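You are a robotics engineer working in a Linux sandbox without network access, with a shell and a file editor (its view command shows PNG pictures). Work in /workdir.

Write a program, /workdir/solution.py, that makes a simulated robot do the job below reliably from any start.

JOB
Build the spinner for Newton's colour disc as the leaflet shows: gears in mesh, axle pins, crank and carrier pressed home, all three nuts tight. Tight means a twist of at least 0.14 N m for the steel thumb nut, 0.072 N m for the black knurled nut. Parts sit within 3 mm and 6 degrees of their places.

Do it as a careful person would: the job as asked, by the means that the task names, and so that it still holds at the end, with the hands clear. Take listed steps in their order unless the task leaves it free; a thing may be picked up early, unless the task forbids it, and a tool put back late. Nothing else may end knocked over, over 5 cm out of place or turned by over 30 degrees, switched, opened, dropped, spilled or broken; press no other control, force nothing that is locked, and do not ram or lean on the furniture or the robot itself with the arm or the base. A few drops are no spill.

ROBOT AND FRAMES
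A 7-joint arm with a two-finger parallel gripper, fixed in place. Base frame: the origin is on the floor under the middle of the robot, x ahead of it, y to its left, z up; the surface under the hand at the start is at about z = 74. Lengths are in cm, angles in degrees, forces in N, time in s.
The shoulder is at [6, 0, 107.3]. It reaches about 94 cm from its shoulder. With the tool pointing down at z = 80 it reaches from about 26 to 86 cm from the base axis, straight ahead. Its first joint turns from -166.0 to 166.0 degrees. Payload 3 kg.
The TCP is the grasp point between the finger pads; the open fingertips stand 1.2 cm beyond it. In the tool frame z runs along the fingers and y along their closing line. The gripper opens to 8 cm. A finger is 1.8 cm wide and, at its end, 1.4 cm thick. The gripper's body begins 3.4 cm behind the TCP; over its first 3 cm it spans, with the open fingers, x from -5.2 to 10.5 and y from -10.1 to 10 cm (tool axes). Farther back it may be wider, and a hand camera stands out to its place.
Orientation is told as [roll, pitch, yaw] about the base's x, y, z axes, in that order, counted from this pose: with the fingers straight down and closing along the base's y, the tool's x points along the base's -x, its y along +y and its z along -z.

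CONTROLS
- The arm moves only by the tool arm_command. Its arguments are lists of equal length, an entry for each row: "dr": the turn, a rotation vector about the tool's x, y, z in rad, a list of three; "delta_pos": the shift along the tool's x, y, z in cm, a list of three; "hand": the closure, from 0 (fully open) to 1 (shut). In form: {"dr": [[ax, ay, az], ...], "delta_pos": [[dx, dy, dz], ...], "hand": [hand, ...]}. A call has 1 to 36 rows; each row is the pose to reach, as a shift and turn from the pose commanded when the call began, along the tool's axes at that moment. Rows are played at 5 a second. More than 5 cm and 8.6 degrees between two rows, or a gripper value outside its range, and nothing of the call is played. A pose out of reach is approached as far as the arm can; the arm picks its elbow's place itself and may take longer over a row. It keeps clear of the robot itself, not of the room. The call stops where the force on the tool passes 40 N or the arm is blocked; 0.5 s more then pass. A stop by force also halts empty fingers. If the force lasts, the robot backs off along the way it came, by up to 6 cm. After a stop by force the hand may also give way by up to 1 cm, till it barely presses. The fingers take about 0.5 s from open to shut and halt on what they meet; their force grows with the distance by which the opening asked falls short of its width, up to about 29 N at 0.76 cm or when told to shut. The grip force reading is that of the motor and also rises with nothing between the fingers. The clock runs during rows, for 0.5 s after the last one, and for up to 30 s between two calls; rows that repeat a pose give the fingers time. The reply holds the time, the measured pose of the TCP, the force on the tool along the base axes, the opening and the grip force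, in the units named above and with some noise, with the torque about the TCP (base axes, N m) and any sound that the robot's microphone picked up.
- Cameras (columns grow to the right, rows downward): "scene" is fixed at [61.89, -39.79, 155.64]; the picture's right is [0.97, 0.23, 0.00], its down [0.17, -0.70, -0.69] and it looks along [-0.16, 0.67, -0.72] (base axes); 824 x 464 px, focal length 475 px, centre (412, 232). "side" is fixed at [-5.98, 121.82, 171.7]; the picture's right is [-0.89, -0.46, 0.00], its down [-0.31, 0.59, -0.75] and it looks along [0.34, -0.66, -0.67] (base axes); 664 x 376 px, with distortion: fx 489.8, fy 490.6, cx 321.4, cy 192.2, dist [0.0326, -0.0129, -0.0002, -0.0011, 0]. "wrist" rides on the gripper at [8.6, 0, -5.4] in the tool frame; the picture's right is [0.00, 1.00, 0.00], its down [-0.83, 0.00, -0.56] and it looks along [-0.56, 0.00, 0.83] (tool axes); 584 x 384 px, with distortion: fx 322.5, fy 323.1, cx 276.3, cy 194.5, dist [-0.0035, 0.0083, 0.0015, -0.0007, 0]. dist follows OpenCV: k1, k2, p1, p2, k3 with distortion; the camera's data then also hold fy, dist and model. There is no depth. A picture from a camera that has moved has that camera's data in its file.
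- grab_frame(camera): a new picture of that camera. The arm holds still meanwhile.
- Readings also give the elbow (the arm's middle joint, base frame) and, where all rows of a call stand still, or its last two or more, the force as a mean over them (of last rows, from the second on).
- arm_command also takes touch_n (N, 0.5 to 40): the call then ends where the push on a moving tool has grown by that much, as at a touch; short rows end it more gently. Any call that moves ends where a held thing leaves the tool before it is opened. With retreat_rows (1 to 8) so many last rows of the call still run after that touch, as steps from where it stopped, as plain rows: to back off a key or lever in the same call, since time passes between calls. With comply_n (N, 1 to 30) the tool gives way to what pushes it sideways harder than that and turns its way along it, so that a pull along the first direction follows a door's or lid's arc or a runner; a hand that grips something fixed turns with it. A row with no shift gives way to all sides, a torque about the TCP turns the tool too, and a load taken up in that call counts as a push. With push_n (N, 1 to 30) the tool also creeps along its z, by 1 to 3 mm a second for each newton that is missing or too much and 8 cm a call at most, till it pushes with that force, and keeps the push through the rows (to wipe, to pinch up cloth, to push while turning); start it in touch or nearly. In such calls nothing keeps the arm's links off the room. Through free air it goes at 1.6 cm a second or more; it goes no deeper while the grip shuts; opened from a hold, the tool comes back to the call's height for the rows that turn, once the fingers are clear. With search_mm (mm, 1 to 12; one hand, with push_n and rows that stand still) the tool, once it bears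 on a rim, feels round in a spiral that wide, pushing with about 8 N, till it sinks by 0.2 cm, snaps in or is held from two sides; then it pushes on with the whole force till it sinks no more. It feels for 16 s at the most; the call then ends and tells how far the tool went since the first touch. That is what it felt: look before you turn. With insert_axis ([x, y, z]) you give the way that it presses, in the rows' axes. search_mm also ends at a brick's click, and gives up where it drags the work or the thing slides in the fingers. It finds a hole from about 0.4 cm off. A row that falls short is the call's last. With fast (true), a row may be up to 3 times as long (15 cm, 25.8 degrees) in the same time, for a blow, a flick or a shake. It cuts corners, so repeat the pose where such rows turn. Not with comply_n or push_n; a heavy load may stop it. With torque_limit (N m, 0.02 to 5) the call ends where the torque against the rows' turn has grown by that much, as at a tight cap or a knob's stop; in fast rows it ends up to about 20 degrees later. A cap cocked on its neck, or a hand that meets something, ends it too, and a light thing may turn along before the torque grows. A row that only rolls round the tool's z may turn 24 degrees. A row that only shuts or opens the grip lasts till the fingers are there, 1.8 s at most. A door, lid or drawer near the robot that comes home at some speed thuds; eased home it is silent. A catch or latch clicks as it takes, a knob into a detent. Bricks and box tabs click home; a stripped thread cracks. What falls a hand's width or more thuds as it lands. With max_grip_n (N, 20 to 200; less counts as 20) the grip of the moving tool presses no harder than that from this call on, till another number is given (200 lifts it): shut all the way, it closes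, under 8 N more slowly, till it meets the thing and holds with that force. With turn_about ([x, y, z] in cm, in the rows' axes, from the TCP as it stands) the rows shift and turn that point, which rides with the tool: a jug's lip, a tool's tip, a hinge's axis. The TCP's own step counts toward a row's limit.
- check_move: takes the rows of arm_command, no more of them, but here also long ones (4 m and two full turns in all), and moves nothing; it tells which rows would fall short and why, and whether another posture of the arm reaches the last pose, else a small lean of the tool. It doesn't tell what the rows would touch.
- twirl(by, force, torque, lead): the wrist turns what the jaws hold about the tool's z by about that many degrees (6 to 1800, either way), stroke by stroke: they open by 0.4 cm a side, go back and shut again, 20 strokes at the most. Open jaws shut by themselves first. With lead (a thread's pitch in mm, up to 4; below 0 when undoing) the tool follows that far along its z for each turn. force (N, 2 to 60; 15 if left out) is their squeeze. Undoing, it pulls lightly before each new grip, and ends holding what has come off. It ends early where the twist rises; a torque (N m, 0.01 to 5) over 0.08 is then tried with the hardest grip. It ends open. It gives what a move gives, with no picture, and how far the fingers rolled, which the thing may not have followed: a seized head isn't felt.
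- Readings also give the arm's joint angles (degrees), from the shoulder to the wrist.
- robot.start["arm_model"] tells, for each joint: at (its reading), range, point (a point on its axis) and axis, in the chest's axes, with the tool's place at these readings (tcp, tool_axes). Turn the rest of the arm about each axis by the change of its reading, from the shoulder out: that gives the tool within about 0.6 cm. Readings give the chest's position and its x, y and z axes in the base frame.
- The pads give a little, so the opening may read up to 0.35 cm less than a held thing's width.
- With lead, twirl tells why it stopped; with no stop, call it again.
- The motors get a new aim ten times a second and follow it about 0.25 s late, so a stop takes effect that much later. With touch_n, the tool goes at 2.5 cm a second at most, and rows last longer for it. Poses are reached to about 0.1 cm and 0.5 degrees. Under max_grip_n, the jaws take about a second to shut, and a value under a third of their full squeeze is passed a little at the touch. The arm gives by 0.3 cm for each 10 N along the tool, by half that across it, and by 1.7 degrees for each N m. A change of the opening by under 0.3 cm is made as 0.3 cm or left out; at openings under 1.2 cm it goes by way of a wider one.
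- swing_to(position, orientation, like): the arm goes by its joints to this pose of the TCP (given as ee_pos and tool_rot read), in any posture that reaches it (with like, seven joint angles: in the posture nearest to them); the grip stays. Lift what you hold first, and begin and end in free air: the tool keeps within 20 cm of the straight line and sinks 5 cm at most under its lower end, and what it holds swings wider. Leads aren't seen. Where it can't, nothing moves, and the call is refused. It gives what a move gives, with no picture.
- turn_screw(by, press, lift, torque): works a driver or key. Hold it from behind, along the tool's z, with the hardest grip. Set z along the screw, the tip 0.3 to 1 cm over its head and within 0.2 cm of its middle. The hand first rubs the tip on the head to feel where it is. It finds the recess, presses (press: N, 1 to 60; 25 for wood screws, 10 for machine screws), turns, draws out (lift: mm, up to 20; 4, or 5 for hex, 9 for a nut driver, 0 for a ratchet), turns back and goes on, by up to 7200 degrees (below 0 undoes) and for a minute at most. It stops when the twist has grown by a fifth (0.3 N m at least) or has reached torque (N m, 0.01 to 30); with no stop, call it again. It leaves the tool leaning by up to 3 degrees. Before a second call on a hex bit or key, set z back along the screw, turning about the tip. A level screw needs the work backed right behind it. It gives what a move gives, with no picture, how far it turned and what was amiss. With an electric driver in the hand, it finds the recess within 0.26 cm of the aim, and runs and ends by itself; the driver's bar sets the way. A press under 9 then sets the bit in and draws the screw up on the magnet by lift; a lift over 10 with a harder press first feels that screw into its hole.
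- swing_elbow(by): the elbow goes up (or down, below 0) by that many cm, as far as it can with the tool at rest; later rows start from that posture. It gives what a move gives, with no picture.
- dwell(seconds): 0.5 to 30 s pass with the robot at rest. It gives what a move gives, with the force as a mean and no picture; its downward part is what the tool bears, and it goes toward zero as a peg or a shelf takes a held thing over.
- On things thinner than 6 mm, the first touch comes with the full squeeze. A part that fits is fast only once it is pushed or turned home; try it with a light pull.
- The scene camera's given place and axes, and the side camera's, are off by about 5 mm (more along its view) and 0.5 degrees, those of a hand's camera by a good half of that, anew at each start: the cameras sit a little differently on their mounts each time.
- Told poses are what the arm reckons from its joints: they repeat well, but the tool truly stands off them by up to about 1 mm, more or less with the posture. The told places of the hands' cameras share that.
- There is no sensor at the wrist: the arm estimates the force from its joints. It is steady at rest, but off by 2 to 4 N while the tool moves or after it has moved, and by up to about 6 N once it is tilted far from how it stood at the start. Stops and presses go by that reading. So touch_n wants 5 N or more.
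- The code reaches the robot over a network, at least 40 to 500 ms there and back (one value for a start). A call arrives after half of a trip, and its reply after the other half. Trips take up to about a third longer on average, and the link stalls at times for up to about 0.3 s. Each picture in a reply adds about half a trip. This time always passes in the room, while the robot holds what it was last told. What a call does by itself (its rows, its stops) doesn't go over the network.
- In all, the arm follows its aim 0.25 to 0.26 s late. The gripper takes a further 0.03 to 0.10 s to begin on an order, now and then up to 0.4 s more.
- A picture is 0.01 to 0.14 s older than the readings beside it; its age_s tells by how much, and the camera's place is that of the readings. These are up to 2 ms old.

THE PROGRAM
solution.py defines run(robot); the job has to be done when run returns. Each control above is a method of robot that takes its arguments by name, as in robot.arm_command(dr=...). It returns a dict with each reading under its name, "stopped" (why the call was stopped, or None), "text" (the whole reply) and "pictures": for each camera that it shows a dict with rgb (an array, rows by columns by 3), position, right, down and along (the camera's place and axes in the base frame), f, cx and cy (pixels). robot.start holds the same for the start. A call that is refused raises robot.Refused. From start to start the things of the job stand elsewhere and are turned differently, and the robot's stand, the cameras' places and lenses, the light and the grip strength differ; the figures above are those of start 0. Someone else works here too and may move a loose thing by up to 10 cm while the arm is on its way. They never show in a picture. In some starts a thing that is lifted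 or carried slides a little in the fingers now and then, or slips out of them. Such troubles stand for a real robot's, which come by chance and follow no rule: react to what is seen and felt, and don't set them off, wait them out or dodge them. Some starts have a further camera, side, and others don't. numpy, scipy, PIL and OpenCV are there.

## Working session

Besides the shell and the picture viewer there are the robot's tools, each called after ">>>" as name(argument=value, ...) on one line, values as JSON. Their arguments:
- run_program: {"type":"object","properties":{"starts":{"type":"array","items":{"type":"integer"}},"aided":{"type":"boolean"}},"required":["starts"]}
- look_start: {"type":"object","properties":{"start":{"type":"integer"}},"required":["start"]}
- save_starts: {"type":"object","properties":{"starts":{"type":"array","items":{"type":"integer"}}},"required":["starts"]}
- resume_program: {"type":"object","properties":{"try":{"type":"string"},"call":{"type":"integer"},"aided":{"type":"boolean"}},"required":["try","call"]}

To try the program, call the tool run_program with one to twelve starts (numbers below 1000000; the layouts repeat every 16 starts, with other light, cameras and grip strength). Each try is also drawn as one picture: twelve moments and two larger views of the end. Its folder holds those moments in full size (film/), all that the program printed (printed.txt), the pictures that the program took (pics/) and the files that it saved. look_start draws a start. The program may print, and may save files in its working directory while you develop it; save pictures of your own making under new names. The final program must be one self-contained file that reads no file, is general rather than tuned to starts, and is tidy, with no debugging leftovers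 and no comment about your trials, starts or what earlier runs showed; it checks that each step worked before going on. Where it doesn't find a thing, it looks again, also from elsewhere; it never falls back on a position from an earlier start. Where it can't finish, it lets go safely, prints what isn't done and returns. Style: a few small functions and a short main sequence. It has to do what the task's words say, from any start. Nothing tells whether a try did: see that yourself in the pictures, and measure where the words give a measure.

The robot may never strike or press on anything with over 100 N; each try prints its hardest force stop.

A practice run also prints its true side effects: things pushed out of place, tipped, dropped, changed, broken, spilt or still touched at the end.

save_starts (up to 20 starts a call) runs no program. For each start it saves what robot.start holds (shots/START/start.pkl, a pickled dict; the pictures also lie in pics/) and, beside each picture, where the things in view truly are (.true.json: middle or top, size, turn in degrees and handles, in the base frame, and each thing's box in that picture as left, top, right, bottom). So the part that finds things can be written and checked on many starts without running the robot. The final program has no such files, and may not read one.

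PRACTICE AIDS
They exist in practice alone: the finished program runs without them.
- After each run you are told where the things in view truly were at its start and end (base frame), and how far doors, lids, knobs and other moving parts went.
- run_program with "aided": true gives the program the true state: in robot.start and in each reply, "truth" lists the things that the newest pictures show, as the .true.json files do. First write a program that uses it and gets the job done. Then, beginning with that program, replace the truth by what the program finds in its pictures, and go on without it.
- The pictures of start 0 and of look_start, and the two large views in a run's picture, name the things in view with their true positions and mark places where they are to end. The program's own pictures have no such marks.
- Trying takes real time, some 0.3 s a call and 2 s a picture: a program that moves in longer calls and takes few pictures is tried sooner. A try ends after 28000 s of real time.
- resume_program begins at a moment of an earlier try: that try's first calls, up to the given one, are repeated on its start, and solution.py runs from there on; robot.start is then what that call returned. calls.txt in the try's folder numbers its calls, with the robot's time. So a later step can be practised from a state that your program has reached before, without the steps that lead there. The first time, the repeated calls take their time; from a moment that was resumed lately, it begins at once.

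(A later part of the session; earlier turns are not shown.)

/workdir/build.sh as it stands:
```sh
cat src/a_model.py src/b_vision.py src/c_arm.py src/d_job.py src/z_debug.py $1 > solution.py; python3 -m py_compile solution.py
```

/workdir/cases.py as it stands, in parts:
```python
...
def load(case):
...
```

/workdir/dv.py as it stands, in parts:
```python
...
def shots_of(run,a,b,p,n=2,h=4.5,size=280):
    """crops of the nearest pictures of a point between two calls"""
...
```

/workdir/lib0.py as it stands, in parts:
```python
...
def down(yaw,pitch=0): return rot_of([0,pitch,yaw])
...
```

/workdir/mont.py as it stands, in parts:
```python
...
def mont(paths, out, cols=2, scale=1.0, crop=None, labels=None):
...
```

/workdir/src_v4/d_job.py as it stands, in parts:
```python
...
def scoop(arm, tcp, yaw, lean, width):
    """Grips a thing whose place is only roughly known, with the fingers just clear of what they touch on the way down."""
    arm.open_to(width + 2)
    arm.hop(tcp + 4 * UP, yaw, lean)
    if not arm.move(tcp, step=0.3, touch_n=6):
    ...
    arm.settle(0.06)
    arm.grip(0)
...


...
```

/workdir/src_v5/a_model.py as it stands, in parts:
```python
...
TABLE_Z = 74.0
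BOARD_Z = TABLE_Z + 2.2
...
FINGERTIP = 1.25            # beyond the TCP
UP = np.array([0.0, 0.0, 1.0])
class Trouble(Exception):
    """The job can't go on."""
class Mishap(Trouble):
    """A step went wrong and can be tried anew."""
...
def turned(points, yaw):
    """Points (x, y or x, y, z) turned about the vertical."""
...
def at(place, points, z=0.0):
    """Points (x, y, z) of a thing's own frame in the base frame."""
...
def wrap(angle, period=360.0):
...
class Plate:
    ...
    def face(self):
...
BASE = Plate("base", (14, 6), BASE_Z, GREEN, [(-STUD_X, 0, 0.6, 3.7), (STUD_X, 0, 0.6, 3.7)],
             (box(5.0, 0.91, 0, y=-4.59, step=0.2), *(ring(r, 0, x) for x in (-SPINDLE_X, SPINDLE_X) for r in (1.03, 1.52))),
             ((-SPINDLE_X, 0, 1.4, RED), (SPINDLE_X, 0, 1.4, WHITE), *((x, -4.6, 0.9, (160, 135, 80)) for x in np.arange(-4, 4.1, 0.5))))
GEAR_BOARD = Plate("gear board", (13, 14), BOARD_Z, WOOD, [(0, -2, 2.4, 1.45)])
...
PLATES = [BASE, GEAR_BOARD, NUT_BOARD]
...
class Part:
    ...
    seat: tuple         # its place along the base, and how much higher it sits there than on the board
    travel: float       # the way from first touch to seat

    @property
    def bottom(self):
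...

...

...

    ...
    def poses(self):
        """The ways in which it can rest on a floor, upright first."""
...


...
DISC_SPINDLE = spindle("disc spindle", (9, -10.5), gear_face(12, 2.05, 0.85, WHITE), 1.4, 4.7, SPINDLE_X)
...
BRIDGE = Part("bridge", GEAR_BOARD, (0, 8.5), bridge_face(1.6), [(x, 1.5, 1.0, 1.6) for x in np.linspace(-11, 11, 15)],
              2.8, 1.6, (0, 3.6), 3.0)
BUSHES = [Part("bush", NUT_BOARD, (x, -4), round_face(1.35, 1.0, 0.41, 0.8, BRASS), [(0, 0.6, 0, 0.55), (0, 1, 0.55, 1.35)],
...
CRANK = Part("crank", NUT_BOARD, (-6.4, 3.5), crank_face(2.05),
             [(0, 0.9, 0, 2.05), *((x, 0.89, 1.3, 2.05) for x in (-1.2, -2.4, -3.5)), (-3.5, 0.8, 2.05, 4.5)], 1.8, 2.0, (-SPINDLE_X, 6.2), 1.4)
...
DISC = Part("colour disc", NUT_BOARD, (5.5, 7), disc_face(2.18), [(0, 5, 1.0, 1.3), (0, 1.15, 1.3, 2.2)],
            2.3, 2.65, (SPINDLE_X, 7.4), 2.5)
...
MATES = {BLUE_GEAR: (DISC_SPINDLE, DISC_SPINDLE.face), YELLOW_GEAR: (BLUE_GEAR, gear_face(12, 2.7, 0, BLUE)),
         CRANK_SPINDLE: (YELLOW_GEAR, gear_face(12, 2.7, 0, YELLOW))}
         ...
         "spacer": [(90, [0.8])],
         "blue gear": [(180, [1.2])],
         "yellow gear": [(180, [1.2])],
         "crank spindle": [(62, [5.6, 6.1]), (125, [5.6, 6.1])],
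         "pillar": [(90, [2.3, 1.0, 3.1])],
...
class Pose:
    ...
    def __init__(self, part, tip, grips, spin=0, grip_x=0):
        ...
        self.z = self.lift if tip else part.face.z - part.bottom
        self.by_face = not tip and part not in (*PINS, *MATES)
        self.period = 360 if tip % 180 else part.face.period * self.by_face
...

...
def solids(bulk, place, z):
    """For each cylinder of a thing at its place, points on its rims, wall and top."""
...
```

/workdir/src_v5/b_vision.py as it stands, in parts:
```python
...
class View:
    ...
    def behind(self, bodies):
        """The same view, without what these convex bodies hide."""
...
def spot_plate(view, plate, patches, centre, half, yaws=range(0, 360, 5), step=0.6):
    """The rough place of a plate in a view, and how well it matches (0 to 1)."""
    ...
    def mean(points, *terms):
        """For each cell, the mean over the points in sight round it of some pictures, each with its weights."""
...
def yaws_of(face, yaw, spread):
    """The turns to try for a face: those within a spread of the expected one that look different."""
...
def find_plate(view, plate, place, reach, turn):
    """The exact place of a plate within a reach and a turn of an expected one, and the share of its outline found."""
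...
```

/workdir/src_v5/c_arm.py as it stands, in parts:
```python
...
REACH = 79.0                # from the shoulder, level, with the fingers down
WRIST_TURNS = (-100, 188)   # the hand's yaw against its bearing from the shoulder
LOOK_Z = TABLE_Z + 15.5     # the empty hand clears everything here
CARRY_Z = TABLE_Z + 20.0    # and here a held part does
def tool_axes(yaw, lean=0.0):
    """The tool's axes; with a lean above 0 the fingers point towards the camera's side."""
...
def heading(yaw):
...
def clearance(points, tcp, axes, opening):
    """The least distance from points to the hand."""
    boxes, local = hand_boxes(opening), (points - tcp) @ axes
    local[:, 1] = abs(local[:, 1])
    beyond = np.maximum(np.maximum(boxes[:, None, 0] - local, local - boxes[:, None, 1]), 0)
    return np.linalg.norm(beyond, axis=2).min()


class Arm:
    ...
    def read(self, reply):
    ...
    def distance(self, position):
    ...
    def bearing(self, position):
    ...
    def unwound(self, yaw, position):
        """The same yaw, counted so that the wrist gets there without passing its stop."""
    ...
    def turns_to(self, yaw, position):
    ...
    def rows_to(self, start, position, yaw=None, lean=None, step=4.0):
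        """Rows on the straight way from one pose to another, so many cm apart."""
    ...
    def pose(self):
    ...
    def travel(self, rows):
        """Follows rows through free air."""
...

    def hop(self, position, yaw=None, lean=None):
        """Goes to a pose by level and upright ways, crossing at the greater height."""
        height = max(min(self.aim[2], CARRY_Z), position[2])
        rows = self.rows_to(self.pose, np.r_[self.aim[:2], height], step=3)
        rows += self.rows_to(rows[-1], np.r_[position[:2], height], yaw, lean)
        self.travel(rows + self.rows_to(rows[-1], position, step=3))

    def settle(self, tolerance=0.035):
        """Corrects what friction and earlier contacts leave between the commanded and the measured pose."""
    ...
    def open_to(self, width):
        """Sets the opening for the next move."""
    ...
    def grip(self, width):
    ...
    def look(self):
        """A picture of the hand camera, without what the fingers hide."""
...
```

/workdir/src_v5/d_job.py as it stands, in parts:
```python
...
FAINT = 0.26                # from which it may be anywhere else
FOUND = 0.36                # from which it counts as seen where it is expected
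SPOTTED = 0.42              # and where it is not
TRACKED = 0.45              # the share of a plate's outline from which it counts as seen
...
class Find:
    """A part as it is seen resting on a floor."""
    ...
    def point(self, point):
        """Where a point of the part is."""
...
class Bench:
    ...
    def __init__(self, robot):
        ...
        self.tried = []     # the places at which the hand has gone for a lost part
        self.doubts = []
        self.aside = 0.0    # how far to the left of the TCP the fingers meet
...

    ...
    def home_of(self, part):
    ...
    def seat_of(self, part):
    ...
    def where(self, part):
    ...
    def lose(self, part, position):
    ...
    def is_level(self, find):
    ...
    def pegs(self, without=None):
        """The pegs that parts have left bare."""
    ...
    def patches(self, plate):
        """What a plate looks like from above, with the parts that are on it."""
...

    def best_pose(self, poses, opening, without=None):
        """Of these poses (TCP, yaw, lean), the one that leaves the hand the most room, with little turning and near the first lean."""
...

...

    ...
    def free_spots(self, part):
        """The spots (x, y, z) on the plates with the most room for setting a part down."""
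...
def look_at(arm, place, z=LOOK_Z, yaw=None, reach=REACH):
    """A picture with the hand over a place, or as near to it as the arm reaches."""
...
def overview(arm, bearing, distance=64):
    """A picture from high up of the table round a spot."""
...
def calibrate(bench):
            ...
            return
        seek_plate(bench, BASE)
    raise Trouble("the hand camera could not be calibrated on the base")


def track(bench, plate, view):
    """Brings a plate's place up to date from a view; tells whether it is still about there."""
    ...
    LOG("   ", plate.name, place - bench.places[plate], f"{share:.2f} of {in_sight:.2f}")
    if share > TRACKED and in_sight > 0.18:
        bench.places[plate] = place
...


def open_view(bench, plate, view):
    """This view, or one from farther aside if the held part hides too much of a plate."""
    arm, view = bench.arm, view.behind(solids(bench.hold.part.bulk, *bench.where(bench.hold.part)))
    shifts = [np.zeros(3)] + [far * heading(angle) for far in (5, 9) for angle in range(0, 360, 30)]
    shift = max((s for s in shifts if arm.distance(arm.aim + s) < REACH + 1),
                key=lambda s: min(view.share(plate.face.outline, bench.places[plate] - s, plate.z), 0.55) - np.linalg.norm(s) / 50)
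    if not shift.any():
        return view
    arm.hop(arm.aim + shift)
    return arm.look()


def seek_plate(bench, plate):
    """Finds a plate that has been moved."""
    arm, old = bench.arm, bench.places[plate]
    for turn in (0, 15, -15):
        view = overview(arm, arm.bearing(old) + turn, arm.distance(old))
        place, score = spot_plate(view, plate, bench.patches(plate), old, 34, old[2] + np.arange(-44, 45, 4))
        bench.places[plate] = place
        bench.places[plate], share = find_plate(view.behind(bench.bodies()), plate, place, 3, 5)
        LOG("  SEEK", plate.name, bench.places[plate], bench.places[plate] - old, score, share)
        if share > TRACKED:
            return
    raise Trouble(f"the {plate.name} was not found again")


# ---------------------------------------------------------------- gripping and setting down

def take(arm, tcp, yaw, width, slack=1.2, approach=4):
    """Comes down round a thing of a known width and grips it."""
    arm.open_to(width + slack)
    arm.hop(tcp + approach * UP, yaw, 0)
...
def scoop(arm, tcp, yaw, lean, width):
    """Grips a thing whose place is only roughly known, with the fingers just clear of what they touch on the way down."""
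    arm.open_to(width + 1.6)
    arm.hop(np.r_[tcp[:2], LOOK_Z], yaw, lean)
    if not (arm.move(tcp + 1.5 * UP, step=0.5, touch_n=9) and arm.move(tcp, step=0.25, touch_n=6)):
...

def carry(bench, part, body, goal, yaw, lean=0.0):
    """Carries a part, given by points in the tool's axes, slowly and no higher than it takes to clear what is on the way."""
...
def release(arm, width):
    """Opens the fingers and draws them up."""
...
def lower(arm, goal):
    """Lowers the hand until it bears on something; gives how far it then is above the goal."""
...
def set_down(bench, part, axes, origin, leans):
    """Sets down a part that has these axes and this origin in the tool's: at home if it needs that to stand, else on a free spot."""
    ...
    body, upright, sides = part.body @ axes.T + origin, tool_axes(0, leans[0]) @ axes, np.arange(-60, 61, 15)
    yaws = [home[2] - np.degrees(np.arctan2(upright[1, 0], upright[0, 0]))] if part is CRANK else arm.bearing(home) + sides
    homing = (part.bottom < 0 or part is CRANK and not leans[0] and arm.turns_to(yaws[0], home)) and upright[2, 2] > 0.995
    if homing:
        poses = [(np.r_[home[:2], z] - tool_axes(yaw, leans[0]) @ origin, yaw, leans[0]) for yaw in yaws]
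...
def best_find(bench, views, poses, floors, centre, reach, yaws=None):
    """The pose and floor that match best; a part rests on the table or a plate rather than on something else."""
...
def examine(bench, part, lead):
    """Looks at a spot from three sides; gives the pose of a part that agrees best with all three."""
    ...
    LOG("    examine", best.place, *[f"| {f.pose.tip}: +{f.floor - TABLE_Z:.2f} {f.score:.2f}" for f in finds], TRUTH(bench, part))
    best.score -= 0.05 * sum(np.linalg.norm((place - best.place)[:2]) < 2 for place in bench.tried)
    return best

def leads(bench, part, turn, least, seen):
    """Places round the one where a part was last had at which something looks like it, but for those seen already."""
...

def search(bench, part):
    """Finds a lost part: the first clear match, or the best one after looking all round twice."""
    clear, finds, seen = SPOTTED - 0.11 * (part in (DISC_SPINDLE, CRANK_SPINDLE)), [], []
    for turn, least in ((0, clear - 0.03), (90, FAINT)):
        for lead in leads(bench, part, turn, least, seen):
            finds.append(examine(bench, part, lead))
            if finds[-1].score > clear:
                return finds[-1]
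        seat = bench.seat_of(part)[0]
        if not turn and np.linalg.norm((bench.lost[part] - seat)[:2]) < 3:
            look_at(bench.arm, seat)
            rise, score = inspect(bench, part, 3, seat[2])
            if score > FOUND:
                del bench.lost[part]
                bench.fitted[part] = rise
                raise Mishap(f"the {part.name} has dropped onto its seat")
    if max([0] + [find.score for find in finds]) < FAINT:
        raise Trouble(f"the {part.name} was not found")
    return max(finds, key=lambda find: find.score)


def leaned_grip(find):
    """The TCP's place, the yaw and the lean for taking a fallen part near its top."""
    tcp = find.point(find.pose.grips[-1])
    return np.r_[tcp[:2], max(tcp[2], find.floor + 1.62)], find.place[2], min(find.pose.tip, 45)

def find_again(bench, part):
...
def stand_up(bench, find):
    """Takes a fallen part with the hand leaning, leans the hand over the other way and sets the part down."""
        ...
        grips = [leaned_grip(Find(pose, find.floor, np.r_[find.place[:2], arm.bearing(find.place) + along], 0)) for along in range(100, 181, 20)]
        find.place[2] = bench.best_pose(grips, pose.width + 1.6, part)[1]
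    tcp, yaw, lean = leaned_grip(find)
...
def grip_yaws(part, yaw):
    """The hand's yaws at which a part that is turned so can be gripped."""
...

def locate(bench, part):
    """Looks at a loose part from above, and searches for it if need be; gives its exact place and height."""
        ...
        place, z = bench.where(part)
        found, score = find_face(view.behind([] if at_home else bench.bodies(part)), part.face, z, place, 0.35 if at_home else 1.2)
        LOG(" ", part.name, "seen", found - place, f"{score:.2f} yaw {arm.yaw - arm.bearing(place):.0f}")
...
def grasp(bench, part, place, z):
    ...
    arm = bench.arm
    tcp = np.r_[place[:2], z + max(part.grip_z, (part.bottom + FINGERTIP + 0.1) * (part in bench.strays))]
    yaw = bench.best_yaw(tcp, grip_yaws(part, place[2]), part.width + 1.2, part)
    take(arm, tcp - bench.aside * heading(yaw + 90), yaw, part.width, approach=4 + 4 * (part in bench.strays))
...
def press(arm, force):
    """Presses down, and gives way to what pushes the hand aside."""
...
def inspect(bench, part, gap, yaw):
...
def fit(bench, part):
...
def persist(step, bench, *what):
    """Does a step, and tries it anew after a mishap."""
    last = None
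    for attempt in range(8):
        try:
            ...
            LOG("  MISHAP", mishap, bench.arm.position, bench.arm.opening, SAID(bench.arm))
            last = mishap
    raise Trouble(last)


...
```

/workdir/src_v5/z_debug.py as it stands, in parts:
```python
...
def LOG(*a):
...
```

```bash
cd /workdir && sh lg2.sh 020_start51 | cut -c1-170 | grep -v "^  (\|carry\|press\|== \|wiggle" | sed -n 1,42p; echo; sh lg2.sh 020_start52 | cut -c1-170 | grep -v "^  (\|carry\|press\|== [a-n p-z]\|wiggle" | sed -n 1,60p
```

```text
21 LAYOUT 3 {5: 7, 6: 5, 11: 9, 15: 5, 17: 6}
29 lower [0.01 0.1 1.58] [-1.2 -1.3 1.4] #41 t=80.0 touch
30 search [-0.8 0.1 -0.1] #42 t=85.6 went: [-0.19, -0.11, -1.18] |  
31 lower [-0.1 -0. 0.41] [-0.9 0.3 0.1] #43 t=86.9 touch
43 lower [-0.04 -0.1 0.57] [-0.2 -0.3 -0.7] #66 t=123.3 touch
55 lower [0. 0.06 1.54] [-0.7 1.6 -0.2] #89 t=156.5 touch
56 search [-0.5 0.1 1.7] #90 t=166.6 went: [-0.04, -0.35, -0.05] |  
87 DROPPED at [32.91 52.07 82.24] #147 t=253.3
92 examine [35.24 49.4 0.] | 0: +0.00 0.54 | 180: +0.00 0.60 TRUE [35.2, 49.5, 74.9] tilt 0
93 scoop [-0. 0.07 0.06] 5.87 of 6.0 yaw 46 lean 0 #169 t=294.9
95 lay [10.54 64.07 77.76] 120.02 5.87
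96 lower [-0.05 -0.09 1.24] [-1.7 0.3 1.2] #172 t=303.7 touch
97 examine [10.51 64.07 0.] | 0: +2.20 0.47 | 180: +0.90 0.60 TRUE [10.7, 64.1, 77.1] tilt 0
98 scoop [-0.03 0.05 1.28] 5.87 of 6.0 yaw 100 lean 45 #187 t=335.3
100 set down False [13.86 59.16 79.22] yaw 0 lean -45 of -60 5.87
102 examine [11.93 54.79 0.] | 0: +2.20 0.06 | 180: +0.00 0.20 TRUE [11.7, 53.8, 75.4] tilt 158
103 MISHAP the yellow gear is not where it was laid [13.85 59.44 91.48] 7.97 #203 t=367.6
107 examine [11.86 53.72 0.] | 0: +0.00 0.33 | 180: +0.00 0.56 TRUE [11.7, 53.8, 75.4] tilt 158
108 scoop [-0.02 0. 2.] 7.57 of 6.0 yaw 51 lean 0 #222 t=412.7
109 MISHAP the fingers missed their hold [11.84 53.72 77.5] 7.57 #222 t=412.7
113 examine [11.86 53.72 0.] | 0: +0.00 0.32 | 180: +0.00 0.56 TRUE [11.7, 53.8, 75.4] tilt 158
114 scoop [0.01 0.02 2.04] 7.57 of 6.0 yaw 51 lean 0 #239 t=450.8
115 MISHAP the fingers missed their hold [11.87 53.74 77.54] 7.57 #239 t=450.8
119 examine [11.86 53.72 0.] | 0: +0.00 0.33 | 180: +0.00 0.57 TRUE [11.7, 53.8, 75.4] tilt 158
120 scoop [-0.02 -0.01 2.07] 7.57 of 6.0 yaw 51 lean 0 #256 t=488.7
121 MISHAP the fingers missed their hold [11.84 53.71 77.57] 7.57 #256 t=488.7
125 examine [11.86 53.72 0.] | 0: +0.00 0.33 | 180: +0.00 0.57 TRUE [11.7, 53.8, 75.4] tilt 158
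126 scoop [-0.04 0.03 2.01] 7.57 of 6.0 yaw 51 lean 0 #272 t=525.6
127 MISHAP the fingers missed their hold [11.82 53.75 77.51] 7.57 #272 t=525.6
131 examine [11.86 53.72 0.] | 0: +0.00 0.33 | 180: +0.00 0.57 TRUE [11.7, 53.8, 75.4] tilt 158
150 scoop [0.01 0.04 2.04] 7.57 of 6.0 yaw 51 lean 0 #328 t=644.6
151 MISHAP the fingers missed their hold [11.87 53.76 77.54] 7.57 #328 t=644.6
155 examine [11.86 53.72 0.] | 0: +0.00 0.33 | 180: +0.00 0.57 TRUE [11.7, 53.8, 75.4] tilt 158
176 scoop [-0.03 -0.01 2.03] 7.57 of 6.0 yaw 51 lean 0 #398 t=800.4
177 MISHAP the fingers missed their hold [11.83 53.71 77.53] 7.57 #398 t=800.4
178 TROUBLE the fingers missed their hold
185 DROPPED at [24.24 60.48 87.15] #411 t=821.1
189 examine [29.52 63.7 346.5] | 0: +2.20 0.06 | 62: +2.20 0.38 | 125: +2.20 0.17 TRUE [27.2, 64.1, 78.7] tilt 61
190 scoop [-0.02 -0.04 0.] 0.74 of 0.8 yaw 97 lean 0 #430 t=896.5
192 lay [12.13 63.13 80.26] 97.53 0.74
194 examine [12.69 63.42 181.5] | 0: +2.20 0.08 | 62: +2.20 0.31 | 125: +2.20 0.14 TRUE [15.0, 63.3, 78.7] tilt 61
195 scoop [-0.04 -0.02 -0.06] 0.79 of 0.8 yaw 97 lean 45 #445 t=960.9

19 LAYOUT 4 {2: 6, 4: 9, 9: 6, 14: 9, 16: 6}
27 lower [0.03 -0.03 0.94] [0.8 -0.9 -2.5] #39 t=79.0 touch
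39 lower [-0. -0.04 0.84] [0.1 -1.1 -1.6] #61 t=115.0 touch
49 DROPPED at [31.57 46.85 85.27] #79 t=140.1
53 examine [40.06 45.05 348.] | 0: +0.00 0.12 | 100: +0.00 0.36 TRUE [39.5, 45.1, 75.2] tilt 100
54 scoop [0.02 0.03 0.71] 0.7 of 0.8 yaw 115 lean 20 #97 t=209.5
56 lay [10.03 58.44 77.76] 98.07 0.7
58 examine [9.91 58.47 184.5] | 0: +0.90 0.17 | 100: +2.20 0.52 TRUE [10.6, 58.5, 77.3] tilt 102
59 scoop [-0.01 0.04 -0.01] 0.7 of 0.8 yaw 96 lean 45 #113 t=276.2
61 set down True [19.76 48.26 82.15] yaw 46 lean -55 of -55 0.7
88 DROPPED at [43.99 44.83 83.15] #174 t=371.6
93 examine [41.55 47.37 0.] | 0: +0.00 0.47 | 180: +0.00 0.49 TRUE [41.8, 47.3, 74.9] tilt 0
94 scoop [0.01 -0.04 0.04] 5.89 of 6.0 yaw 37 lean 0 #194 t=414.5
96 lay [10.1 60.93 77.74] 159.96 5.89
97 lower [0.03 0.28 2.68] [-0.8 -3.2 3.7] #200 t=424.5  | touch
98 examine [9.93 61.26 0.] | 0: +2.20 0.48 | 180: +0.90 0.69 TRUE [9.9, 61.3, 77.1] tilt 0
99 scoop [-0.01 -0.01 1.29] 5.85 of 6.0 yaw 100 lean 45 #215 t=455.2 
101 set down False [12.06 58.62 79.21] yaw 0 lean -45 of -60 5.85
103 examine [12.58 61.12 0.] | 0: +2.20 0.13 | 180: +2.20 0.13 TRUE [12.4, 59.2, 79.2] tilt 90
104 MISHAP the blue gear is not where it was laid [12.01 58.79 91.46] 7.96 #231 t=487.0 
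123 TROUBLE the blue gear was not found
124 == only drop bridge #270 t=559.7
129 DROPPED at [37.46 56.97 81.35] #277 t=574.1 
132 examine [36.61 58.65 91.5] | 0: +2.20 0.42 TRUE [36.6, 58.6, 76.7] tilt 16
159 set down False [12.32 59.28 77.8] yaw 0 lean 0 of 0 2.77
160 lower [0.03 0.4 5.16] [-0.1 -2.8 5.1] #360 t=837.6  | touch
161 == only drop crank #365 t=843.3
166 DROPPED at [53.68 32.94 82.94] #373 t=860.9 
169 examine [51.31 30. 153.] | 0: +0.00 0.38 | 21: +0.00 0.22 | 90: +0.00 0.24 | 90: +0.00 0.53 | 146: +0.00 0.18 TRUE
170 scoop [-0.02 0.08 0.63] 1.29 of 1.6 yaw 120 lean 0 #391 t=943.6 
172 lay [10.34 59.56 77.68] 140.04 1.29
173 lower [-0.11 -0.07 1.65] [1.7 -0.4 1.4] #393 t=951.5  | touch
174 examine [10.02 59.63 225.] | 0: +1.80 0.42 | 21: +2.20 0.15 | 90: +2.20 0.25 | 90: +2.20 0.48 | 146: +2.20 0.15 TRUE
175 scoop [-0.11 0.03 1.34] 0.0 of 1.6 yaw 139 lean 45 #412 t=1017.3 
176 MISHAP the fingers missed their hold [9.91 59.66 79.16] 0.0 #412 t=1017.3 
178 examine [9.78 59.81 223.5] | 0: +1.80 0.42 | 21: +2.20 0.15 | 90: +2.20 0.18 | 90: +2.20 0.48 | 146: +2.20 0.11 TRUE
179 scoop [0.01 -0.02 0.5] 1.29 of 1.6 yaw -43 lean 0 #431 t=1104.8 
181 lay [10.44 59.54 77.55] 140.13 1.29
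183 examine [10.36 59.76 225.] | 0: +1.80 0.42 | 21: +2.20 0.14 | 90: +2.20 0.25 | 90: +2.20 0.49 | 146: +2.20 0.16 TRUE
184 scoop [0. 0. 0.81] 1.17 of 1.6 yaw 139 lean 45 #451 t=1170.8 
186 set down False [27.31 59.7 79.6] yaw 45 lean -45 of -45 1.17
188 examine [29.58 62.37 199.5] | 0: +2.20 0.37 | 21: +2.20 0.40 | 90: +2.20 0.18 | 90: +2.20 0.18 | 146: +1.35 0.31 TRUE
189 scoop [-0.07 -0.02 0.05] 1.76 of 1.8 yaw 130 lean 0 #475 t=1245.9 
191 lay [10.24 64.85 78.38] 121.42 1.76
193 examine [10.49 65. 28.5] | 0: +2.20 0.39 | 21: +2.20 0.32 | 90: +2.20 0.18 | 90: +2.20 0.20 | 146: +1.35 0.32 TRUE
195 MISS 0.0 #496 t=1316.2 
196 MISHAP the fingers missed their hold [11.47 65.67 78.14] 0.0 #496 t=1316.2 
197 crank seen [-1.05 -0.7 2.13] 0.11 yaw 122
198 crank seen [-0.96 -0.87 -18.24] 0.02 yaw 32
200 examine [5.86 62.14 28.5] | 0: +1.35 0.42 | 21: +0.00 0.21 | 90: +2.20 0.11 | 90: +0.90 0.17 | 146: +0.00 0.25 TRUE
201 scoop [-0.01 -0.05 0.09] 1.68 of 1.8 yaw -62 lean 0 #520 t=1405.3 
203 lay [8.41 61.46 78.29] 98.11 1.68
204 lower [0.01 -0.02 1.29] [0.5 -2.6 0.3] #523 t=1414.1  | touch
205 examine [7.1 61.41 171.] | 0: +1.35 0.57 | 21: +2.20 0.45 | 90: +2.20 0.23 | 90: +2.20 0.17 | 146: +1.35 0.31 TRUE
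206 scoop [-0.03 0.06 0.09] 1.79 of 1.8 yaw 82 lean 0 #539 t=1476.9 
208 lay [8.34 61.46 78.29] 98.04 1.79
209 lower [-0.04 -0.05 -0.67] [0.9 -0.7 1.7] #541 t=1481.9 
210 examine [8.64 61.47 180.] | 0: +2.20 0.49 | 21: +2.20 0.44 | 90: +2.20 0.16 | 90: +2.20 0.17 | 146: +1.35 0.29 TRUE
214 MISHAP stopped in row 19: the held thing left the tool [38.05 41.78 81.86] 0.0 #560 t=1550.6  | the held thing left the tool 
216 examine [30.22 46.3 249.] | 0: +0.00 0.44 | 21: +0.00 0.45 | 90: +0.00 0.22 | 90: +0.00 0.17 | 146: +0.00 0.26 TRUE
```

```bash
cd /workdir && sh lg2.sh 020_start51 196 | cut -c1-150 | grep -v "^  (\|carry\|press\|wiggle" | head -32; echo; sh lg2.sh 020_start52 132 160 | cut -c1-150 | grep -v "^  (\|carry" | head; sh lg2.sh 020_start52 216 | cut -c1-150 | grep -v "^  (\|carry\|press\|wiggle" | head -24; python3 - <<'E'
from dv import *
ims=[]
for a,b,p in ((373,391,(51.3,30,76)),(393,412,(10,59.6,77)),(455,475,(29.6,62.4,77)),(478,492,(10.5,65,77)),(500,518,(5.9,62.1,77)),(523,537,(7.1,61.4,77)),(541,552,(8.6,61.5,77)),(562,580,(30.2,46.3,75))):
    ims+=shots_of('020_start52',a,b,np.array(p),1,5,280)
mont(ims,'v/m.png',4)
E
```

```text
197 set down True [17.74 68.04 82.31] yaw 45 lean -17 of -17 0.79
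198 lower [-0.04 0.01 1.69] [2.1 0.2 -0.1] #448 t=967.7 touch
199 search [1.6 -1.6 0.3] #449 t=972.8 went: [0.19, -0.07, -1.69] |  
208 set down True [17.73 67.98 81.49] yaw 45 lean 0 of 0 0.79
210 == only drop bush #472 t=1011.9
215 DROPPED at [54.91 24.88 81.9] #480 t=1028.4
218 examine [56.04 23.56 0.] | 0: +2.20 0.74 | 90: +2.20 0.30 | 54: +2.20 0.48 | 180: +2.20 0.60 TRUE [64.9, 12.1, 76.9] tilt 0 [56.1, 23.6, 76.9] til
225 set down False [29.79 58.43 78.16] yaw 45 lean 0 of 0 1.9
227 == only drop carrier #516 t=1122.5
232 DROPPED at [58.37 38.32 82.42] #527 t=1139.0
235 examine [59.31 37.35 0.] | 0: +0.00 0.94 | 63: +0.00 0.18 | 119: +0.00 0.25 TRUE
242 set down False [14.84 59.6 79.99] yaw 45 lean 0 of 0 0.54
244 == only drop black nut #564 t=1236.4
249 DROPPED at [58.45 19. 84.61] #575 t=1254.5
252 examine [58.76 18.1 0.] | 0: +2.20 0.76 | 90: +2.20 0.26 TRUE
259 set down False [29.79 58.43 77.87] yaw 15 lean 0 of 0 2.52
260 lower [0.06 0.09 1.35] [1.4 -0.5 -0.4] #609 t=1324.7 touch
261 NOT DONE the fingers missed their hold
262 END [] #614 t=1332.5

132 examine [36.61 58.65 91.5] | 0: +2.20 0.42 TRUE [36.6, 58.6, 76.7] tilt 16
159 set down False [12.32 59.28 77.8] yaw 0 lean 0 of 0 2.77
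160 lower [0.03 0.4 5.16] [-0.1 -2.8 5.1] #360 t=837.6  | touch
216 examine [30.22 46.3 249.] | 0: +0.00 0.44 | 21: +0.00 0.45 | 90: +0.00 0.22 | 90: +0.00 0.17 | 146: +0.00 0.26 TRUE
217 scoop [-0.01 0.03 -0.03] 1.76 of 1.8 yaw 7 lean 0 #575 t=1627.7 
219 lay [10.31 64.91 78.3] 121.49 1.76
220 lower [-0.06 0.06 1.] [1. -1.7 1.7] #577 t=1634.0  | touch
221 examine [10.24 64.94 25.5] | 0: +2.20 0.39 | 21: +2.20 0.31 | 90: +2.20 0.19 | 90: +2.20 0.19 | 146: +1.35 0.32 TRUE
228 set down True [72.35 23.87 78.17] yaw 104 lean 0 of 0 1.76
229 lower [0.06 0.11 0.44] [0.6 -0.6 1.5] #608 t=1715.6  | touch
230 == only drop colour disc #611 t=1719.6
235 DROPPED at [71.58 26.55 84.74] #621 t=1736.1 
238 examine [73.8 22.91 0.] | 0: +3.15 0.52 TRUE [73.7, 23.0, 78.1] tilt 16
239 scoop [-0.01 0.01 1.09] 0.0 of 2.3 yaw 131 lean 0 #639 t=1769.2 
240 MISHAP the fingers missed their hold [73.79 22.92 79.89] 0.0 #639 t=1769.2 
242 examine [72.6 21.13 0.] | 0: +3.15 0.64 TRUE [72.6, 21.2, 77.8] tilt 12
243 scoop [-0.08 -0.03 -0.11] 2.18 of 2.3 yaw 72 lean 0 #655 t=1806.0 
245 lay [28.97 60.96 77.74] 100.07 2.18
246 lower [-0.04 0.09 0.98] [1.5 -1.5 1.9] #657 t=1814.7  | touch
247 examine [29.28 61.01 0.] | 0: +2.70 0.67 TRUE [29.2, 61.0, 77.4] tilt 7
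248 scoop [0.01 0.04 0.37] 2.3 of 2.3 yaw -9 lean 0 #675 t=1856.1 
250 lay [28.86 60.91 78.22] 100.0 2.3
251 lower [-0.07 0.08 0.51] [0.4 -1.3 0.8] #677 t=1865.1  | touch
252 examine [29.08 60.88 0.] | 0: +2.70 0.68 TRUE [29.0, 60.8, 77.4] tilt 7
253 scoop [-0.02 0. 0.33] 2.26 of 2.3 yaw -9 lean 0 #693 t=1904.0 
255 lay [28.9 60.94 78.18] 100.02 2.26
256 lower [-0.03 -0.02 0.54] [0.3 0.3 1.3] #695 t=1912.8  | touch
```

View /workdir/v/m.png

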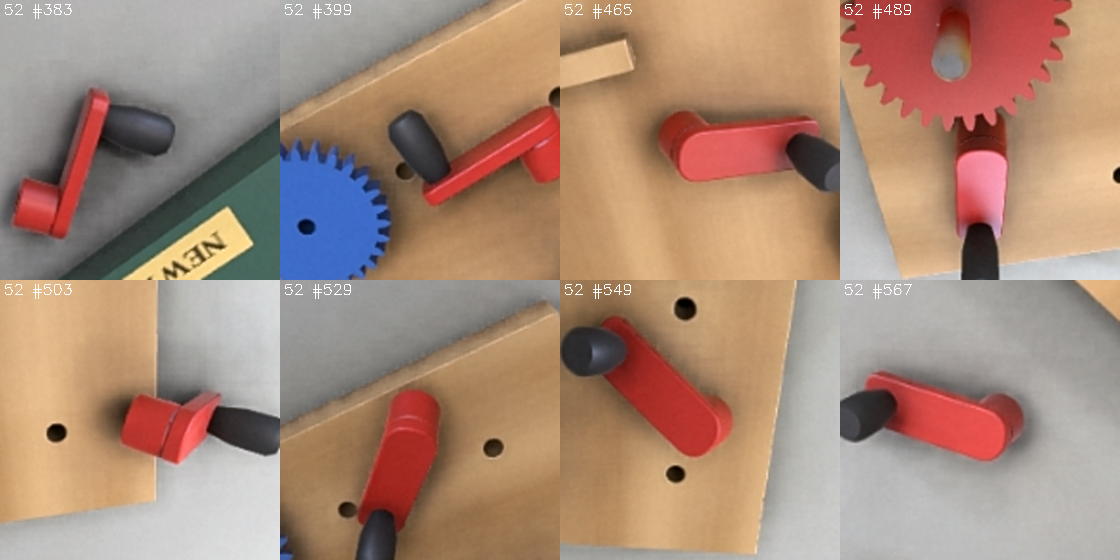

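```bash
cd /workdir && cat > ed.py <<'E'
def sub(f, *pairs):
    p=f'/workdir/src/{f}.py'; s=open(p).read()
    for a,b in zip(pairs[::2],pairs[1::2]):
        assert s.count(a)==1,(s.count(a),a[:80]); s=s.replace(a,b)
    open(p,'w').write(s)
def func(f,name,new,indent=''):
    """replace a whole function"""
    import re
    p=f'/workdir/src/{f}.py'; s=open(p).read()
    a=s.index(f'\n{indent}def {name}(')+1
    m=re.compile(r'\n\n+(?=%s[^ \n])'%indent if not indent else r'\n\n+(?= {0,4}[^ \n])').search(s,a)
    b=m.start() if m else len(s)-1
    open(p,'w').write(s[:a]+new.strip('\n')+s[b:])
E
python3 - <<'E'
from ed import *
sub('a_model',
'''    travel: float       # the way from first touch to seat
''','''    travel: float       # the way from first touch to seat
    play: float = 0.35  # how far from its place on the board it may be
''',
"2.8, 1.6, (0, 3.6), 3.0)","2.8, 1.6, (0, 3.6), 3.0, play=1.5)",
'''         "blue gear": [(180, [1.2])],
         "yellow gear": [(180, [1.2])],
''','',
"self.by_face = not tip and part not in","self.by_face = tip < 30 and part not in")
sub('c_arm',
'''    """The least distance from points to the hand."""''','''    """The least distance from points to the hand; below 0 if some are inside it."""''',
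'''    beyond = np.maximum(np.maximum(boxes[:, None, 0] - local, local - boxes[:, None, 1]), 0)
    return np.linalg.norm(beyond, axis=2).min()''','''    beyond = np.maximum(boxes[:, None, 0] - local, local - boxes[:, None, 1])
    return (np.linalg.norm(np.maximum(beyond, 0), axis=2) + np.minimum(beyond.max(2), 0)).min()''')
func('c_arm','hop','''
    def hop(self, position, yaw=None, lean=None):
        """Goes to a pose, crossing at the greater of the two heights unless both are clear of everything."""
        height = min(max(self.aim[2], position[2]), CARRY_Z)
        rows = self.rows_to(self.pose, np.r_[self.aim[:2], max(self.aim[2], height)], step=3)
        rows += self.rows_to(rows[-1], np.r_[position[:2], max(position[2], height)], yaw, lean)
        self.travel(rows + self.rows_to(rows[-1], position, step=3))
''','    ')
func('d_job','best_pose','''
    def rooms(self, poses, opening, without):
        """How much room the hand has in each of these poses (TCP, yaw, lean), apart from the floor under its fingers."""
        obstacles, rooms = self.obstacles(without), []
        tops = np.vstack([at(self.places[plate], plate.top, plate.z) for plate in PLATES])
        for tcp, yaw, lean in poses:
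            floors = np.vstack([tops, GEAR_BOARD.top + [*tcp[:2], TABLE_Z]])
            under = (np.linalg.norm((floors - tcp)[:, :2], axis=1) < 4) & (floors[:, 2] < tcp[2] - FINGERTIP + 0.05)
            points = np.vstack([obstacles, floors[~under]])
            points = np.vstack([points[np.linalg.norm(points - tcp, axis=1) < 20], tcp - 50 * UP])
            rooms.append(clearance(points, tcp, tool_axes(yaw, lean), opening))
        return np.array(rooms)

    def best_pose(self, poses, opening, without=None, costs=0.0):
        """Of these poses, one with room for the hand, little turning and about the first lean, and not one that has failed."""
        arm, rooms = self.arm, self.rooms(poses, opening, without)
        merits = 40 * np.minimum(rooms, 0.5) + 4 * np.minimum(rooms, 1.3) - costs
        for k, (tcp, yaw, lean) in enumerate(poses):
            turn = arm.unwound(yaw, tcp) - arm.bearing(tcp) - np.mean(WRIST_TURNS)
            failures = sum(np.linalg.norm((pose[:3] - tcp)[:2]) < 1 and abs(wrap(pose[3] - yaw, 180)) < 10 for pose in self.failed)
            merits[k] -= abs(turn) / 100 + abs(lean - poses[0][2]) / 4 + 12 * failures if arm.turns_to(yaw, tcp) else np.inf
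        if merits.max() == -np.inf:
            raise Mishap("the wrist does not turn that far")
        return poses[merits.argmax()]
''','    ')
sub('d_job',
'''        self.doubts = []''','''        self.failed = []    # the poses of the hand in which the present step has gone wrong
        self.doubts = []''',
"in_sight > 0.18:","in_sight > 0.1:",
"    last = None\n    for attempt","    last, bench.failed = None, []\n    for attempt",
"            last = mishap\n","            last = mishap\n            bench.failed.append(bench.arm.pose)\n",
"z, place, 0.35 if at_home else 1.2)","z, place, part.play if at_home else 1.2)",
"    arm.open_to(width + 1.6)\n    arm.hop(np.r_[tcp[:2], LOOK_Z], yaw, lean)","    arm.open_to(width + 2)\n    arm.hop(np.r_[tcp[:2], LOOK_Z], yaw, lean)",
"    best.score -= 0.05 * sum(np.linalg.norm((place - best.place)[:2]) < 2 for place in bench.tried)\n","")
func('d_job','open_view','''
def open_view(bench, plate, view):
    """This view, or one from farther aside if too much of a plate is hidden in it."""
    arm, part = bench.arm, bench.hold.part
    view, bodies = view.behind(solids(part.bulk, *bench.where(part))), bench.bodies(part)

    def merit(shift):
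        share = view.behind([body - shift for body in bodies]).share(plate.face.outline, bench.places[plate] - shift, plate.z)
        return min(share, 0.3) - np.linalg.norm(shift) / 80
    shifts = [np.zeros(3)] + [far * heading(angle) for far in (5, 9) for angle in range(0, 360, 45)]
    shift = max((shift for shift in shifts if arm.distance(arm.aim + shift) < REACH + 1), key=merit)
    if not shift.any():
        return view
    arm.hop(arm.aim + shift)
    return arm.look()
''')
func('d_job','seek_plate','''
def seek_plate(bench, plate):
    """Finds a plate that has been moved; a held part that is in the way of that is set down."""
    arm, old = bench.arm, bench.places[plate]
    for turn in (0, 15, -15):
        view = overview(arm, arm.bearing(old) + turn, arm.distance(old))
        for place in (old, spot_plate(view, plate, bench.patches(plate), old, 34, old[2] + np.arange(-44, 45, 4))[0]):
            bench.places[plate] = place
            bench.places[plate], share = find_plate(view.behind(bench.bodies()), plate, place, 3, 5)
            LOG("  SEEK", plate.name, bench.places[plate], bench.places[plate] - old, share)
            if share > 0.65:
                return
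    bench.places[plate] = old
    if not bench.hold:
        raise Trouble(f"the {plate.name} was not found again")
    set_down(bench, bench.hold.part, *bench.hold.frame, [0])
    seek_plate(bench, plate)
    raise Mishap(f"the {plate.name} had been moved")
''')
E
grep -h "SEEK" runs/019*/log.txt runs/020*/log.txt | awk '{print $2,$NF}' | sort | uniq -c | sort -k2,2 -k3n | awk '{printf "%s:%s ", $2,$3} END {print ""}'; grep -h -A1 " slid " runs/019*/log.txt runs/020*/log.txt | grep SEEK | sed 's/  */ /g' | awk -F'[][]' '{print $1,$4,$5}' | sort | cut -c1-60 | head -50
```

```text
base:0.15 base:0.16 base:0.17 base:0.21 base:0.22 base:0.23 base:0.24 base:0.25 base:0.31 base:0.32 base:0.41 base:0.45 base:0.51 base:0.6 base:0.72 base:0.74 base:0.75 base:0.77 base:0.78 base:0.79 base:0.8 base:0.95 base:0.96 base:0.97 base:0.98 gear:0.7 gear:0.87 gear:0.95 gear:0.98 gear:0.99 gear:1.0 nut:0.77 nut:0.8 nut:0.82 nut:0.97 nut:0.99 nut:1.0 
 SEEK base   0.16 -0.02 -0.9   0.93 0.96
 SEEK base   0.51 -0.25 -3.35  0.93 0.96
 SEEK base   0.76 -0.32 -5.15  0.92 0.97
 SEEK base   0.87 -0.59 -5.76  0.93 0.98
 SEEK base   1.01 -0.17 -5.26  0.92 0.96
 SEEK base  -0.3 0.23 2.25  0.94 0.95
 SEEK gear board   0.01 -0.06 -1.09  0.64 1.0
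 SEEK gear board   0.02 -0.05 -0.68  0.86 1.0
 SEEK gear board   0.1 -0.02 -0.56  0.87 1.0
 SEEK gear board  -0.03 -0.02 -1.18  0.96 0.95
 SEEK gear board  -0.06 0.02 1.54  0.86 0.98
 SEEK gear board  -0.1 -0.01 2.04  0.87 0.99
 SEEK gear board  -0.1 -0.11 -0.8   0.96 1.0
 SEEK gear board  -0.14 0.03 -0.2   0.97 1.0
 SEEK gear board  -0.16 0.04 0.29  0.86 0.99
 SEEK gear board  -0.49 -0.38 1.23  0.84 0.7
 SEEK gear board  -0.51 -0.57 0.52  0.84 0.87
 SEEK nut board   0.05 -0.09 -1.13  0.95 0.99
 SEEK nut board   0.08 -0.22 -2.75  0.7 0.97
 SEEK nut board  -0.06 -0.42 -4.49  0.96 1.0
 SEEK nut board  -0.07 -0.13 -1.26  0.96 0.99
 SEEK nut board  -0.07 1.29 14.6   0.68 0.82
 SEEK nut board  -0.11 0.08 1.09  0.71 0.99
 SEEK nut board  -0.21 -0.34 0.01  0.68 0.8
 SEEK nut board  -0.23 0.32 1.99  0.95 1.0
 SEEK nut board  -0.32 1.25 14.91  0.7 0.99
 SEEK nut board  -0.54 -0.1 2.66  0.69 0.77
```

```bash
cd /workdir && python3 - <<'E'
from ed import *
func('d_job','seek_plate','''
def seek_plate(bench, plate):
    """Finds a plate that has been moved; a held part that is in the way of that is set down."""
    arm, old = bench.arm, bench.places[plate]
    for turn in (0, 15, -15):
        view, fits = overview(arm, arm.bearing(old) + turn, arm.distance(old)), []
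        for guess in (old, spot_plate(view, plate, bench.patches(plate), old, 34, old[2] + np.arange(-44, 45, 4))[0]):
            bench.places[plate] = guess
            fits.append(find_plate(view.behind(bench.bodies()), plate, guess, 3, 5))
        bench.places[plate], share = max(fits, key=lambda fit: fit[1])
        LOG("  SEEK", plate.name, bench.places[plate], bench.places[plate] - old, [round(f[1], 2) for f in fits])
        if share > TRACKED + 0.1:
            return
    bench.places[plate] = old
    if not bench.hold:
        raise Trouble(f"the {plate.name} was not found again")
    set_down(bench, bench.hold.part, *bench.hold.frame, [0])
    seek_plate(bench, plate)
    raise Mishap(f"the {plate.name} had been moved")
''')
sub('d_job',
'''        seek_plate(bench, BASE)
    seat, z = bench.seat_of(part)
    if part in MATES or''','''        seek_plate(bench, BASE)
    else:
        raise Mishap("the base is not seen well enough")
    seat, z = bench.seat_of(part)
    if part in MATES or''',
'''    yaws = [home[2] - np.degrees(np.arctan2(upright[1, 0], upright[0, 0]))] if part is CRANK else arm.bearing(home) + sides
    homing = (part.bottom < 0 or part is CRANK and not leans[0] and arm.turns_to(yaws[0], home)) and upright[2, 2] > 0.995
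''','''    keyed, in_line = part in (CRANK, BRIDGE), home[2] - np.degrees(np.arctan2(upright[1, 0], upright[0, 0]))
    yaws = in_line + np.arange(0, 360, part.face.period) if keyed else arm.bearing(home) + sides
    homing = (part.bottom < 0 or keyed and not leans[0]) and upright[2, 2] > 0.995 and any(arm.turns_to(yaw, home) for yaw in yaws)
''')
func('d_job','search','''
def search(bench, part):
    """Finds a lost part: the first clear match, or the best one after looking all round twice."""
    clear, finds, seen = SPOTTED - 0.11 * (part in (DISC_SPINDLE, *MATES, BRIDGE)), [], []

    def promise(find):
        return find.score - 0.04 * sum(np.linalg.norm((place - find.place)[:2]) < 2 for place in bench.tried)
    for turn, least in ((0, clear - 0.03), (90, FAINT)):
        for lead in leads(bench, part, turn, least, seen):
            finds.append(examine(bench, part, lead))
            if promise(finds[-1]) > clear:
                return finds[-1]
        seat = bench.seat_of(part)[0]
        if not turn and np.linalg.norm((bench.lost[part] - seat)[:2]) < 3:
            look_at(bench.arm, seat)
            rise, score = inspect(bench, part, 3, seat[2])
            if score > FOUND:
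                del bench.lost[part]
                bench.fitted[part] = rise
                raise Mishap(f"the {part.name} has dropped onto its seat")
    finds = [find for find in finds if find.score > FAINT]
    if not finds:
        raise Trouble(f"the {part.name} was not found")
    return max(finds, key=promise)
''')
func('d_job','lay_out','''
def lift_as_it_lies(bench, find):
    """Grips a part wherever there is room; taken askew, it turns into line as the fingers shut. Gives how it lies then."""
    pose, part = find.pose, find.pose.part
    askew = np.array([0, 15, -15, 30, -30]) if pose.period == 360 else np.zeros(1)
    turns = np.add.outer(np.arange(0, 360, 180 if pose.period > 30 else 15), askew).ravel()
    points = [np.r_[x, y, max(z, find.floor + FINGERTIP + 0.1)] for x, y, z in find.point(pose.grips)]
    grips = list(itertools.product(points, find.place[2] + turns, (0, 20, -20)))
    costs = [abs(wrap(yaw - find.place[2], 180)) / 4 * (pose.period > 30) for _, yaw, _ in grips]
    tcp, yaw, lean = bench.best_pose(grips, pose.width + 2, part, np.array(costs))
    scoop(bench.arm, tcp - 0.5 * UP * (pose.tip > 0 and tcp[2] < find.floor + 1.5), yaw, lean, pose.width)
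    turn = wrap(yaw - find.place[2], 180) if pose.period == 360 else 0
    place = np.r_[tcp[:2] + turned(find.place[:2] - tcp[:2], turn), find.place[2] + turn if pose.tip or part is CRANK else yaw]
    return Find(pose, find.floor, place, find.score)


def lay_out(bench, find):
    """Moves a part as it lies to a free spot, turned so that the leaning hand can come at it; the bridge goes on its blocks."""
    arm, pose, part = bench.arm, find.pose, find.pose.part
    find = lift_as_it_lies(bench, find)
    body, offset = (find.point(part.body) - arm.position) @ arm.axes, arm.position - [*find.place[:2], find.floor]
    middle = pose.laid(part.body).mean(0) * [1, 1, 0]
    if part is BRIDGE:
        options = [Find(pose, BOARD_Z + part.bottom, bench.home_of(part)[0] + [0, 0, flip], 0) for flip in (0, 180)]
    else:
        options = [Find(pose, spot[2], np.r_[(spot - turned(middle, along))[:2], along], 0)
                   for spot in bench.free_spots(part) for along in arm.bearing(spot) + np.arange(100, 181, 20)]
    grips = [leaned_grip(option) for option in options]
    best = bench.best_pose(grips, pose.width + 2, part)
    laid = next(option for option, grip in zip(options, grips) if grip is best)
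    turn = laid.place[2] - find.place[2]
    goal = turned(offset, turn) + [*laid.place[:2], laid.floor]
    carry(bench, part, body, goal + 3 * UP, arm.yaw + turn, arm.lean)
    LOG("  lay", goal, wrap(laid.place[2] - arm.bearing(goal)), arm.opening)
    bench.lose(part, laid.place)
    lower(arm, goal - 1.5 * UP)
    if part in (BRIDGE, DISC):
        press(arm, 8)
    release(arm, arm.opening + 1.6)
''')
func('d_job','recover','''
def stands_free(bench, find):
    """Whether a part stands level, with room for the usual grip."""
    part = find.pose.part
    tcp = grip_point(part, find.place, find.floor - part.bottom, True)
    rooms = bench.rooms([(tcp, yaw, 0) for yaw in grip_yaws(part, find.place[2])], part.width + 1.2, part)
    return not find.pose.tip and bench.is_level(find) and rooms.max() > 0.1


def recover(bench, part):
    """Finds a lost part and leaves it standing at a known place."""
    find = search(bench, part)
    bench.tried.append(find.place)
    for _ in range(4):
        home, z = bench.home_of(part)
        at_home = np.linalg.norm((find.place - home)[:2]) < part.play + 0.15 and abs(find.floor - part.bottom - z) < 0.7
        if at_home and not find.pose.tip or stands_free(bench, find):
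            del bench.lost[part]
            if not at_home:
                bench.strays[part] = (find.place, find.floor - part.bottom)
            return
        lay_out(bench, find)
        find = find_again(bench, part)
        if find.pose.tip:
            stand_up(bench, find)
            if part not in bench.lost:
                return
            find = find_again(bench, part)
    raise Mishap(f"the {part.name} does not stay upright")
''')
sub('d_job',
'''    tcp = np.r_[place[:2], z + max(part.grip_z, (part.bottom + FINGERTIP + 0.1) * (part in bench.strays))]
''','''    tcp = grip_point(part, place, z, part in bench.strays)
''',
'''def locate(bench, part):''','''def grip_point(part, place, z, on_floor):
    return np.r_[place[:2], z + max(part.grip_z, (part.bottom + FINGERTIP + 0.1) * on_floor)]


def locate(bench, part):''',
"bench.best_pose(grips, pose.width + 1.6, part)[1]","bench.best_pose(grips, pose.width + 2, part)[1]")
E
sh build.sh; cat > t20.py <<'E'
from cases import *
from multiprocessing import Pool
cv2.setNumThreads(1)
CS=[('020_start52',365,14,373,391),('020_start52',365,14,455,475),('020_start52',365,14,478,492),('020_start52',365,14,523,537),('020_start52',365,14,541,552),('020_start52',365,14,562,580),('020_start48',829,14,839,850)]
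def one(c):
    run,call,k,a,b=c; bench,part,wide,close=load((run,call,k,a,b,0,0)); H=bench.bodies(part)+bench.pegs(part)
    tri=close[0]; lead=tri[0][2]; views=[v.behind(H) for _,v,_ in tri]; floors=TABLE_Z+np.array([0,0.45,0.9,1.35,1.8,2.2,2.7,3.15,3.6,4.05]); out=[]
    for pose in part.poses[:2]:
        place=best_find(bench,views,[pose],floors[[0,3,5,7]],lead,4).place
        f=best_find(bench,views,[pose],floors,place,1,yaws_of(pose,place[2],4.5)); out.append(f"{pose.tip}: +{f.floor-74:.2f} {f.score:.2f} {f.place}")
    return f"{a} "+" | ".join(out)
if __name__=='__main__':
    for r in Pool(2).imap(one,CS): print(r,flush=True)
E
python3 t20.py
```

```text
373 0: +0.00 0.38 [55.27 32.29 60.  ] | 21: +0.00 0.45 [ 55.06  31.94 234.  ]
455 0: +1.35 0.42 [30.23 62.55 19.5 ] | 21: +2.20 0.58 [ 29.64  62.43 202.5 ]
478 0: +2.20 0.39 [10.19 64.83 28.5 ] | 21: +2.20 0.61 [ 10.25  64.89 208.5 ]
523 0: +1.35 0.57 [  7.1   61.46 171.  ] | 21: +2.20 0.82 [  7.6   61.15 355.5 ]
541 0: +2.20 0.49 [  8.67  61.44 180.  ] | 21: +2.20 0.83 [ 8.99 61.51  1.5 ]
562 0: +0.00 0.44 [30.53 47.07 69.  ] | 21: +0.00 0.68 [ 30.25  46.3  246.  ]multiprocessing.pool.RemoteTraceback: 
"""
Traceback (most recent call last):
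  File "/workdir/t20.py", line 7, in one
    tri=close[0]; lead=tri[0][2]; views=[v.behind(H) for _,v,_ in tri]; floors=TABLE_Z+np.array([0,0.45,0.9,1.35,1.8,2.2,2.7,3.15,3.6,4.05]); out=[]
        ~~~~~^^^
IndexError: list index out of range
"""

The above exception was the direct cause of the following exception:

Traceback (most recent call last):
  File "/workdir/t20.py", line 13, in <module>
    for r in Pool(2).imap(one,CS): print(r,flush=True)
             ~~~~~~~~~~~~^^^^^^^^
IndexError: list index out of range
```

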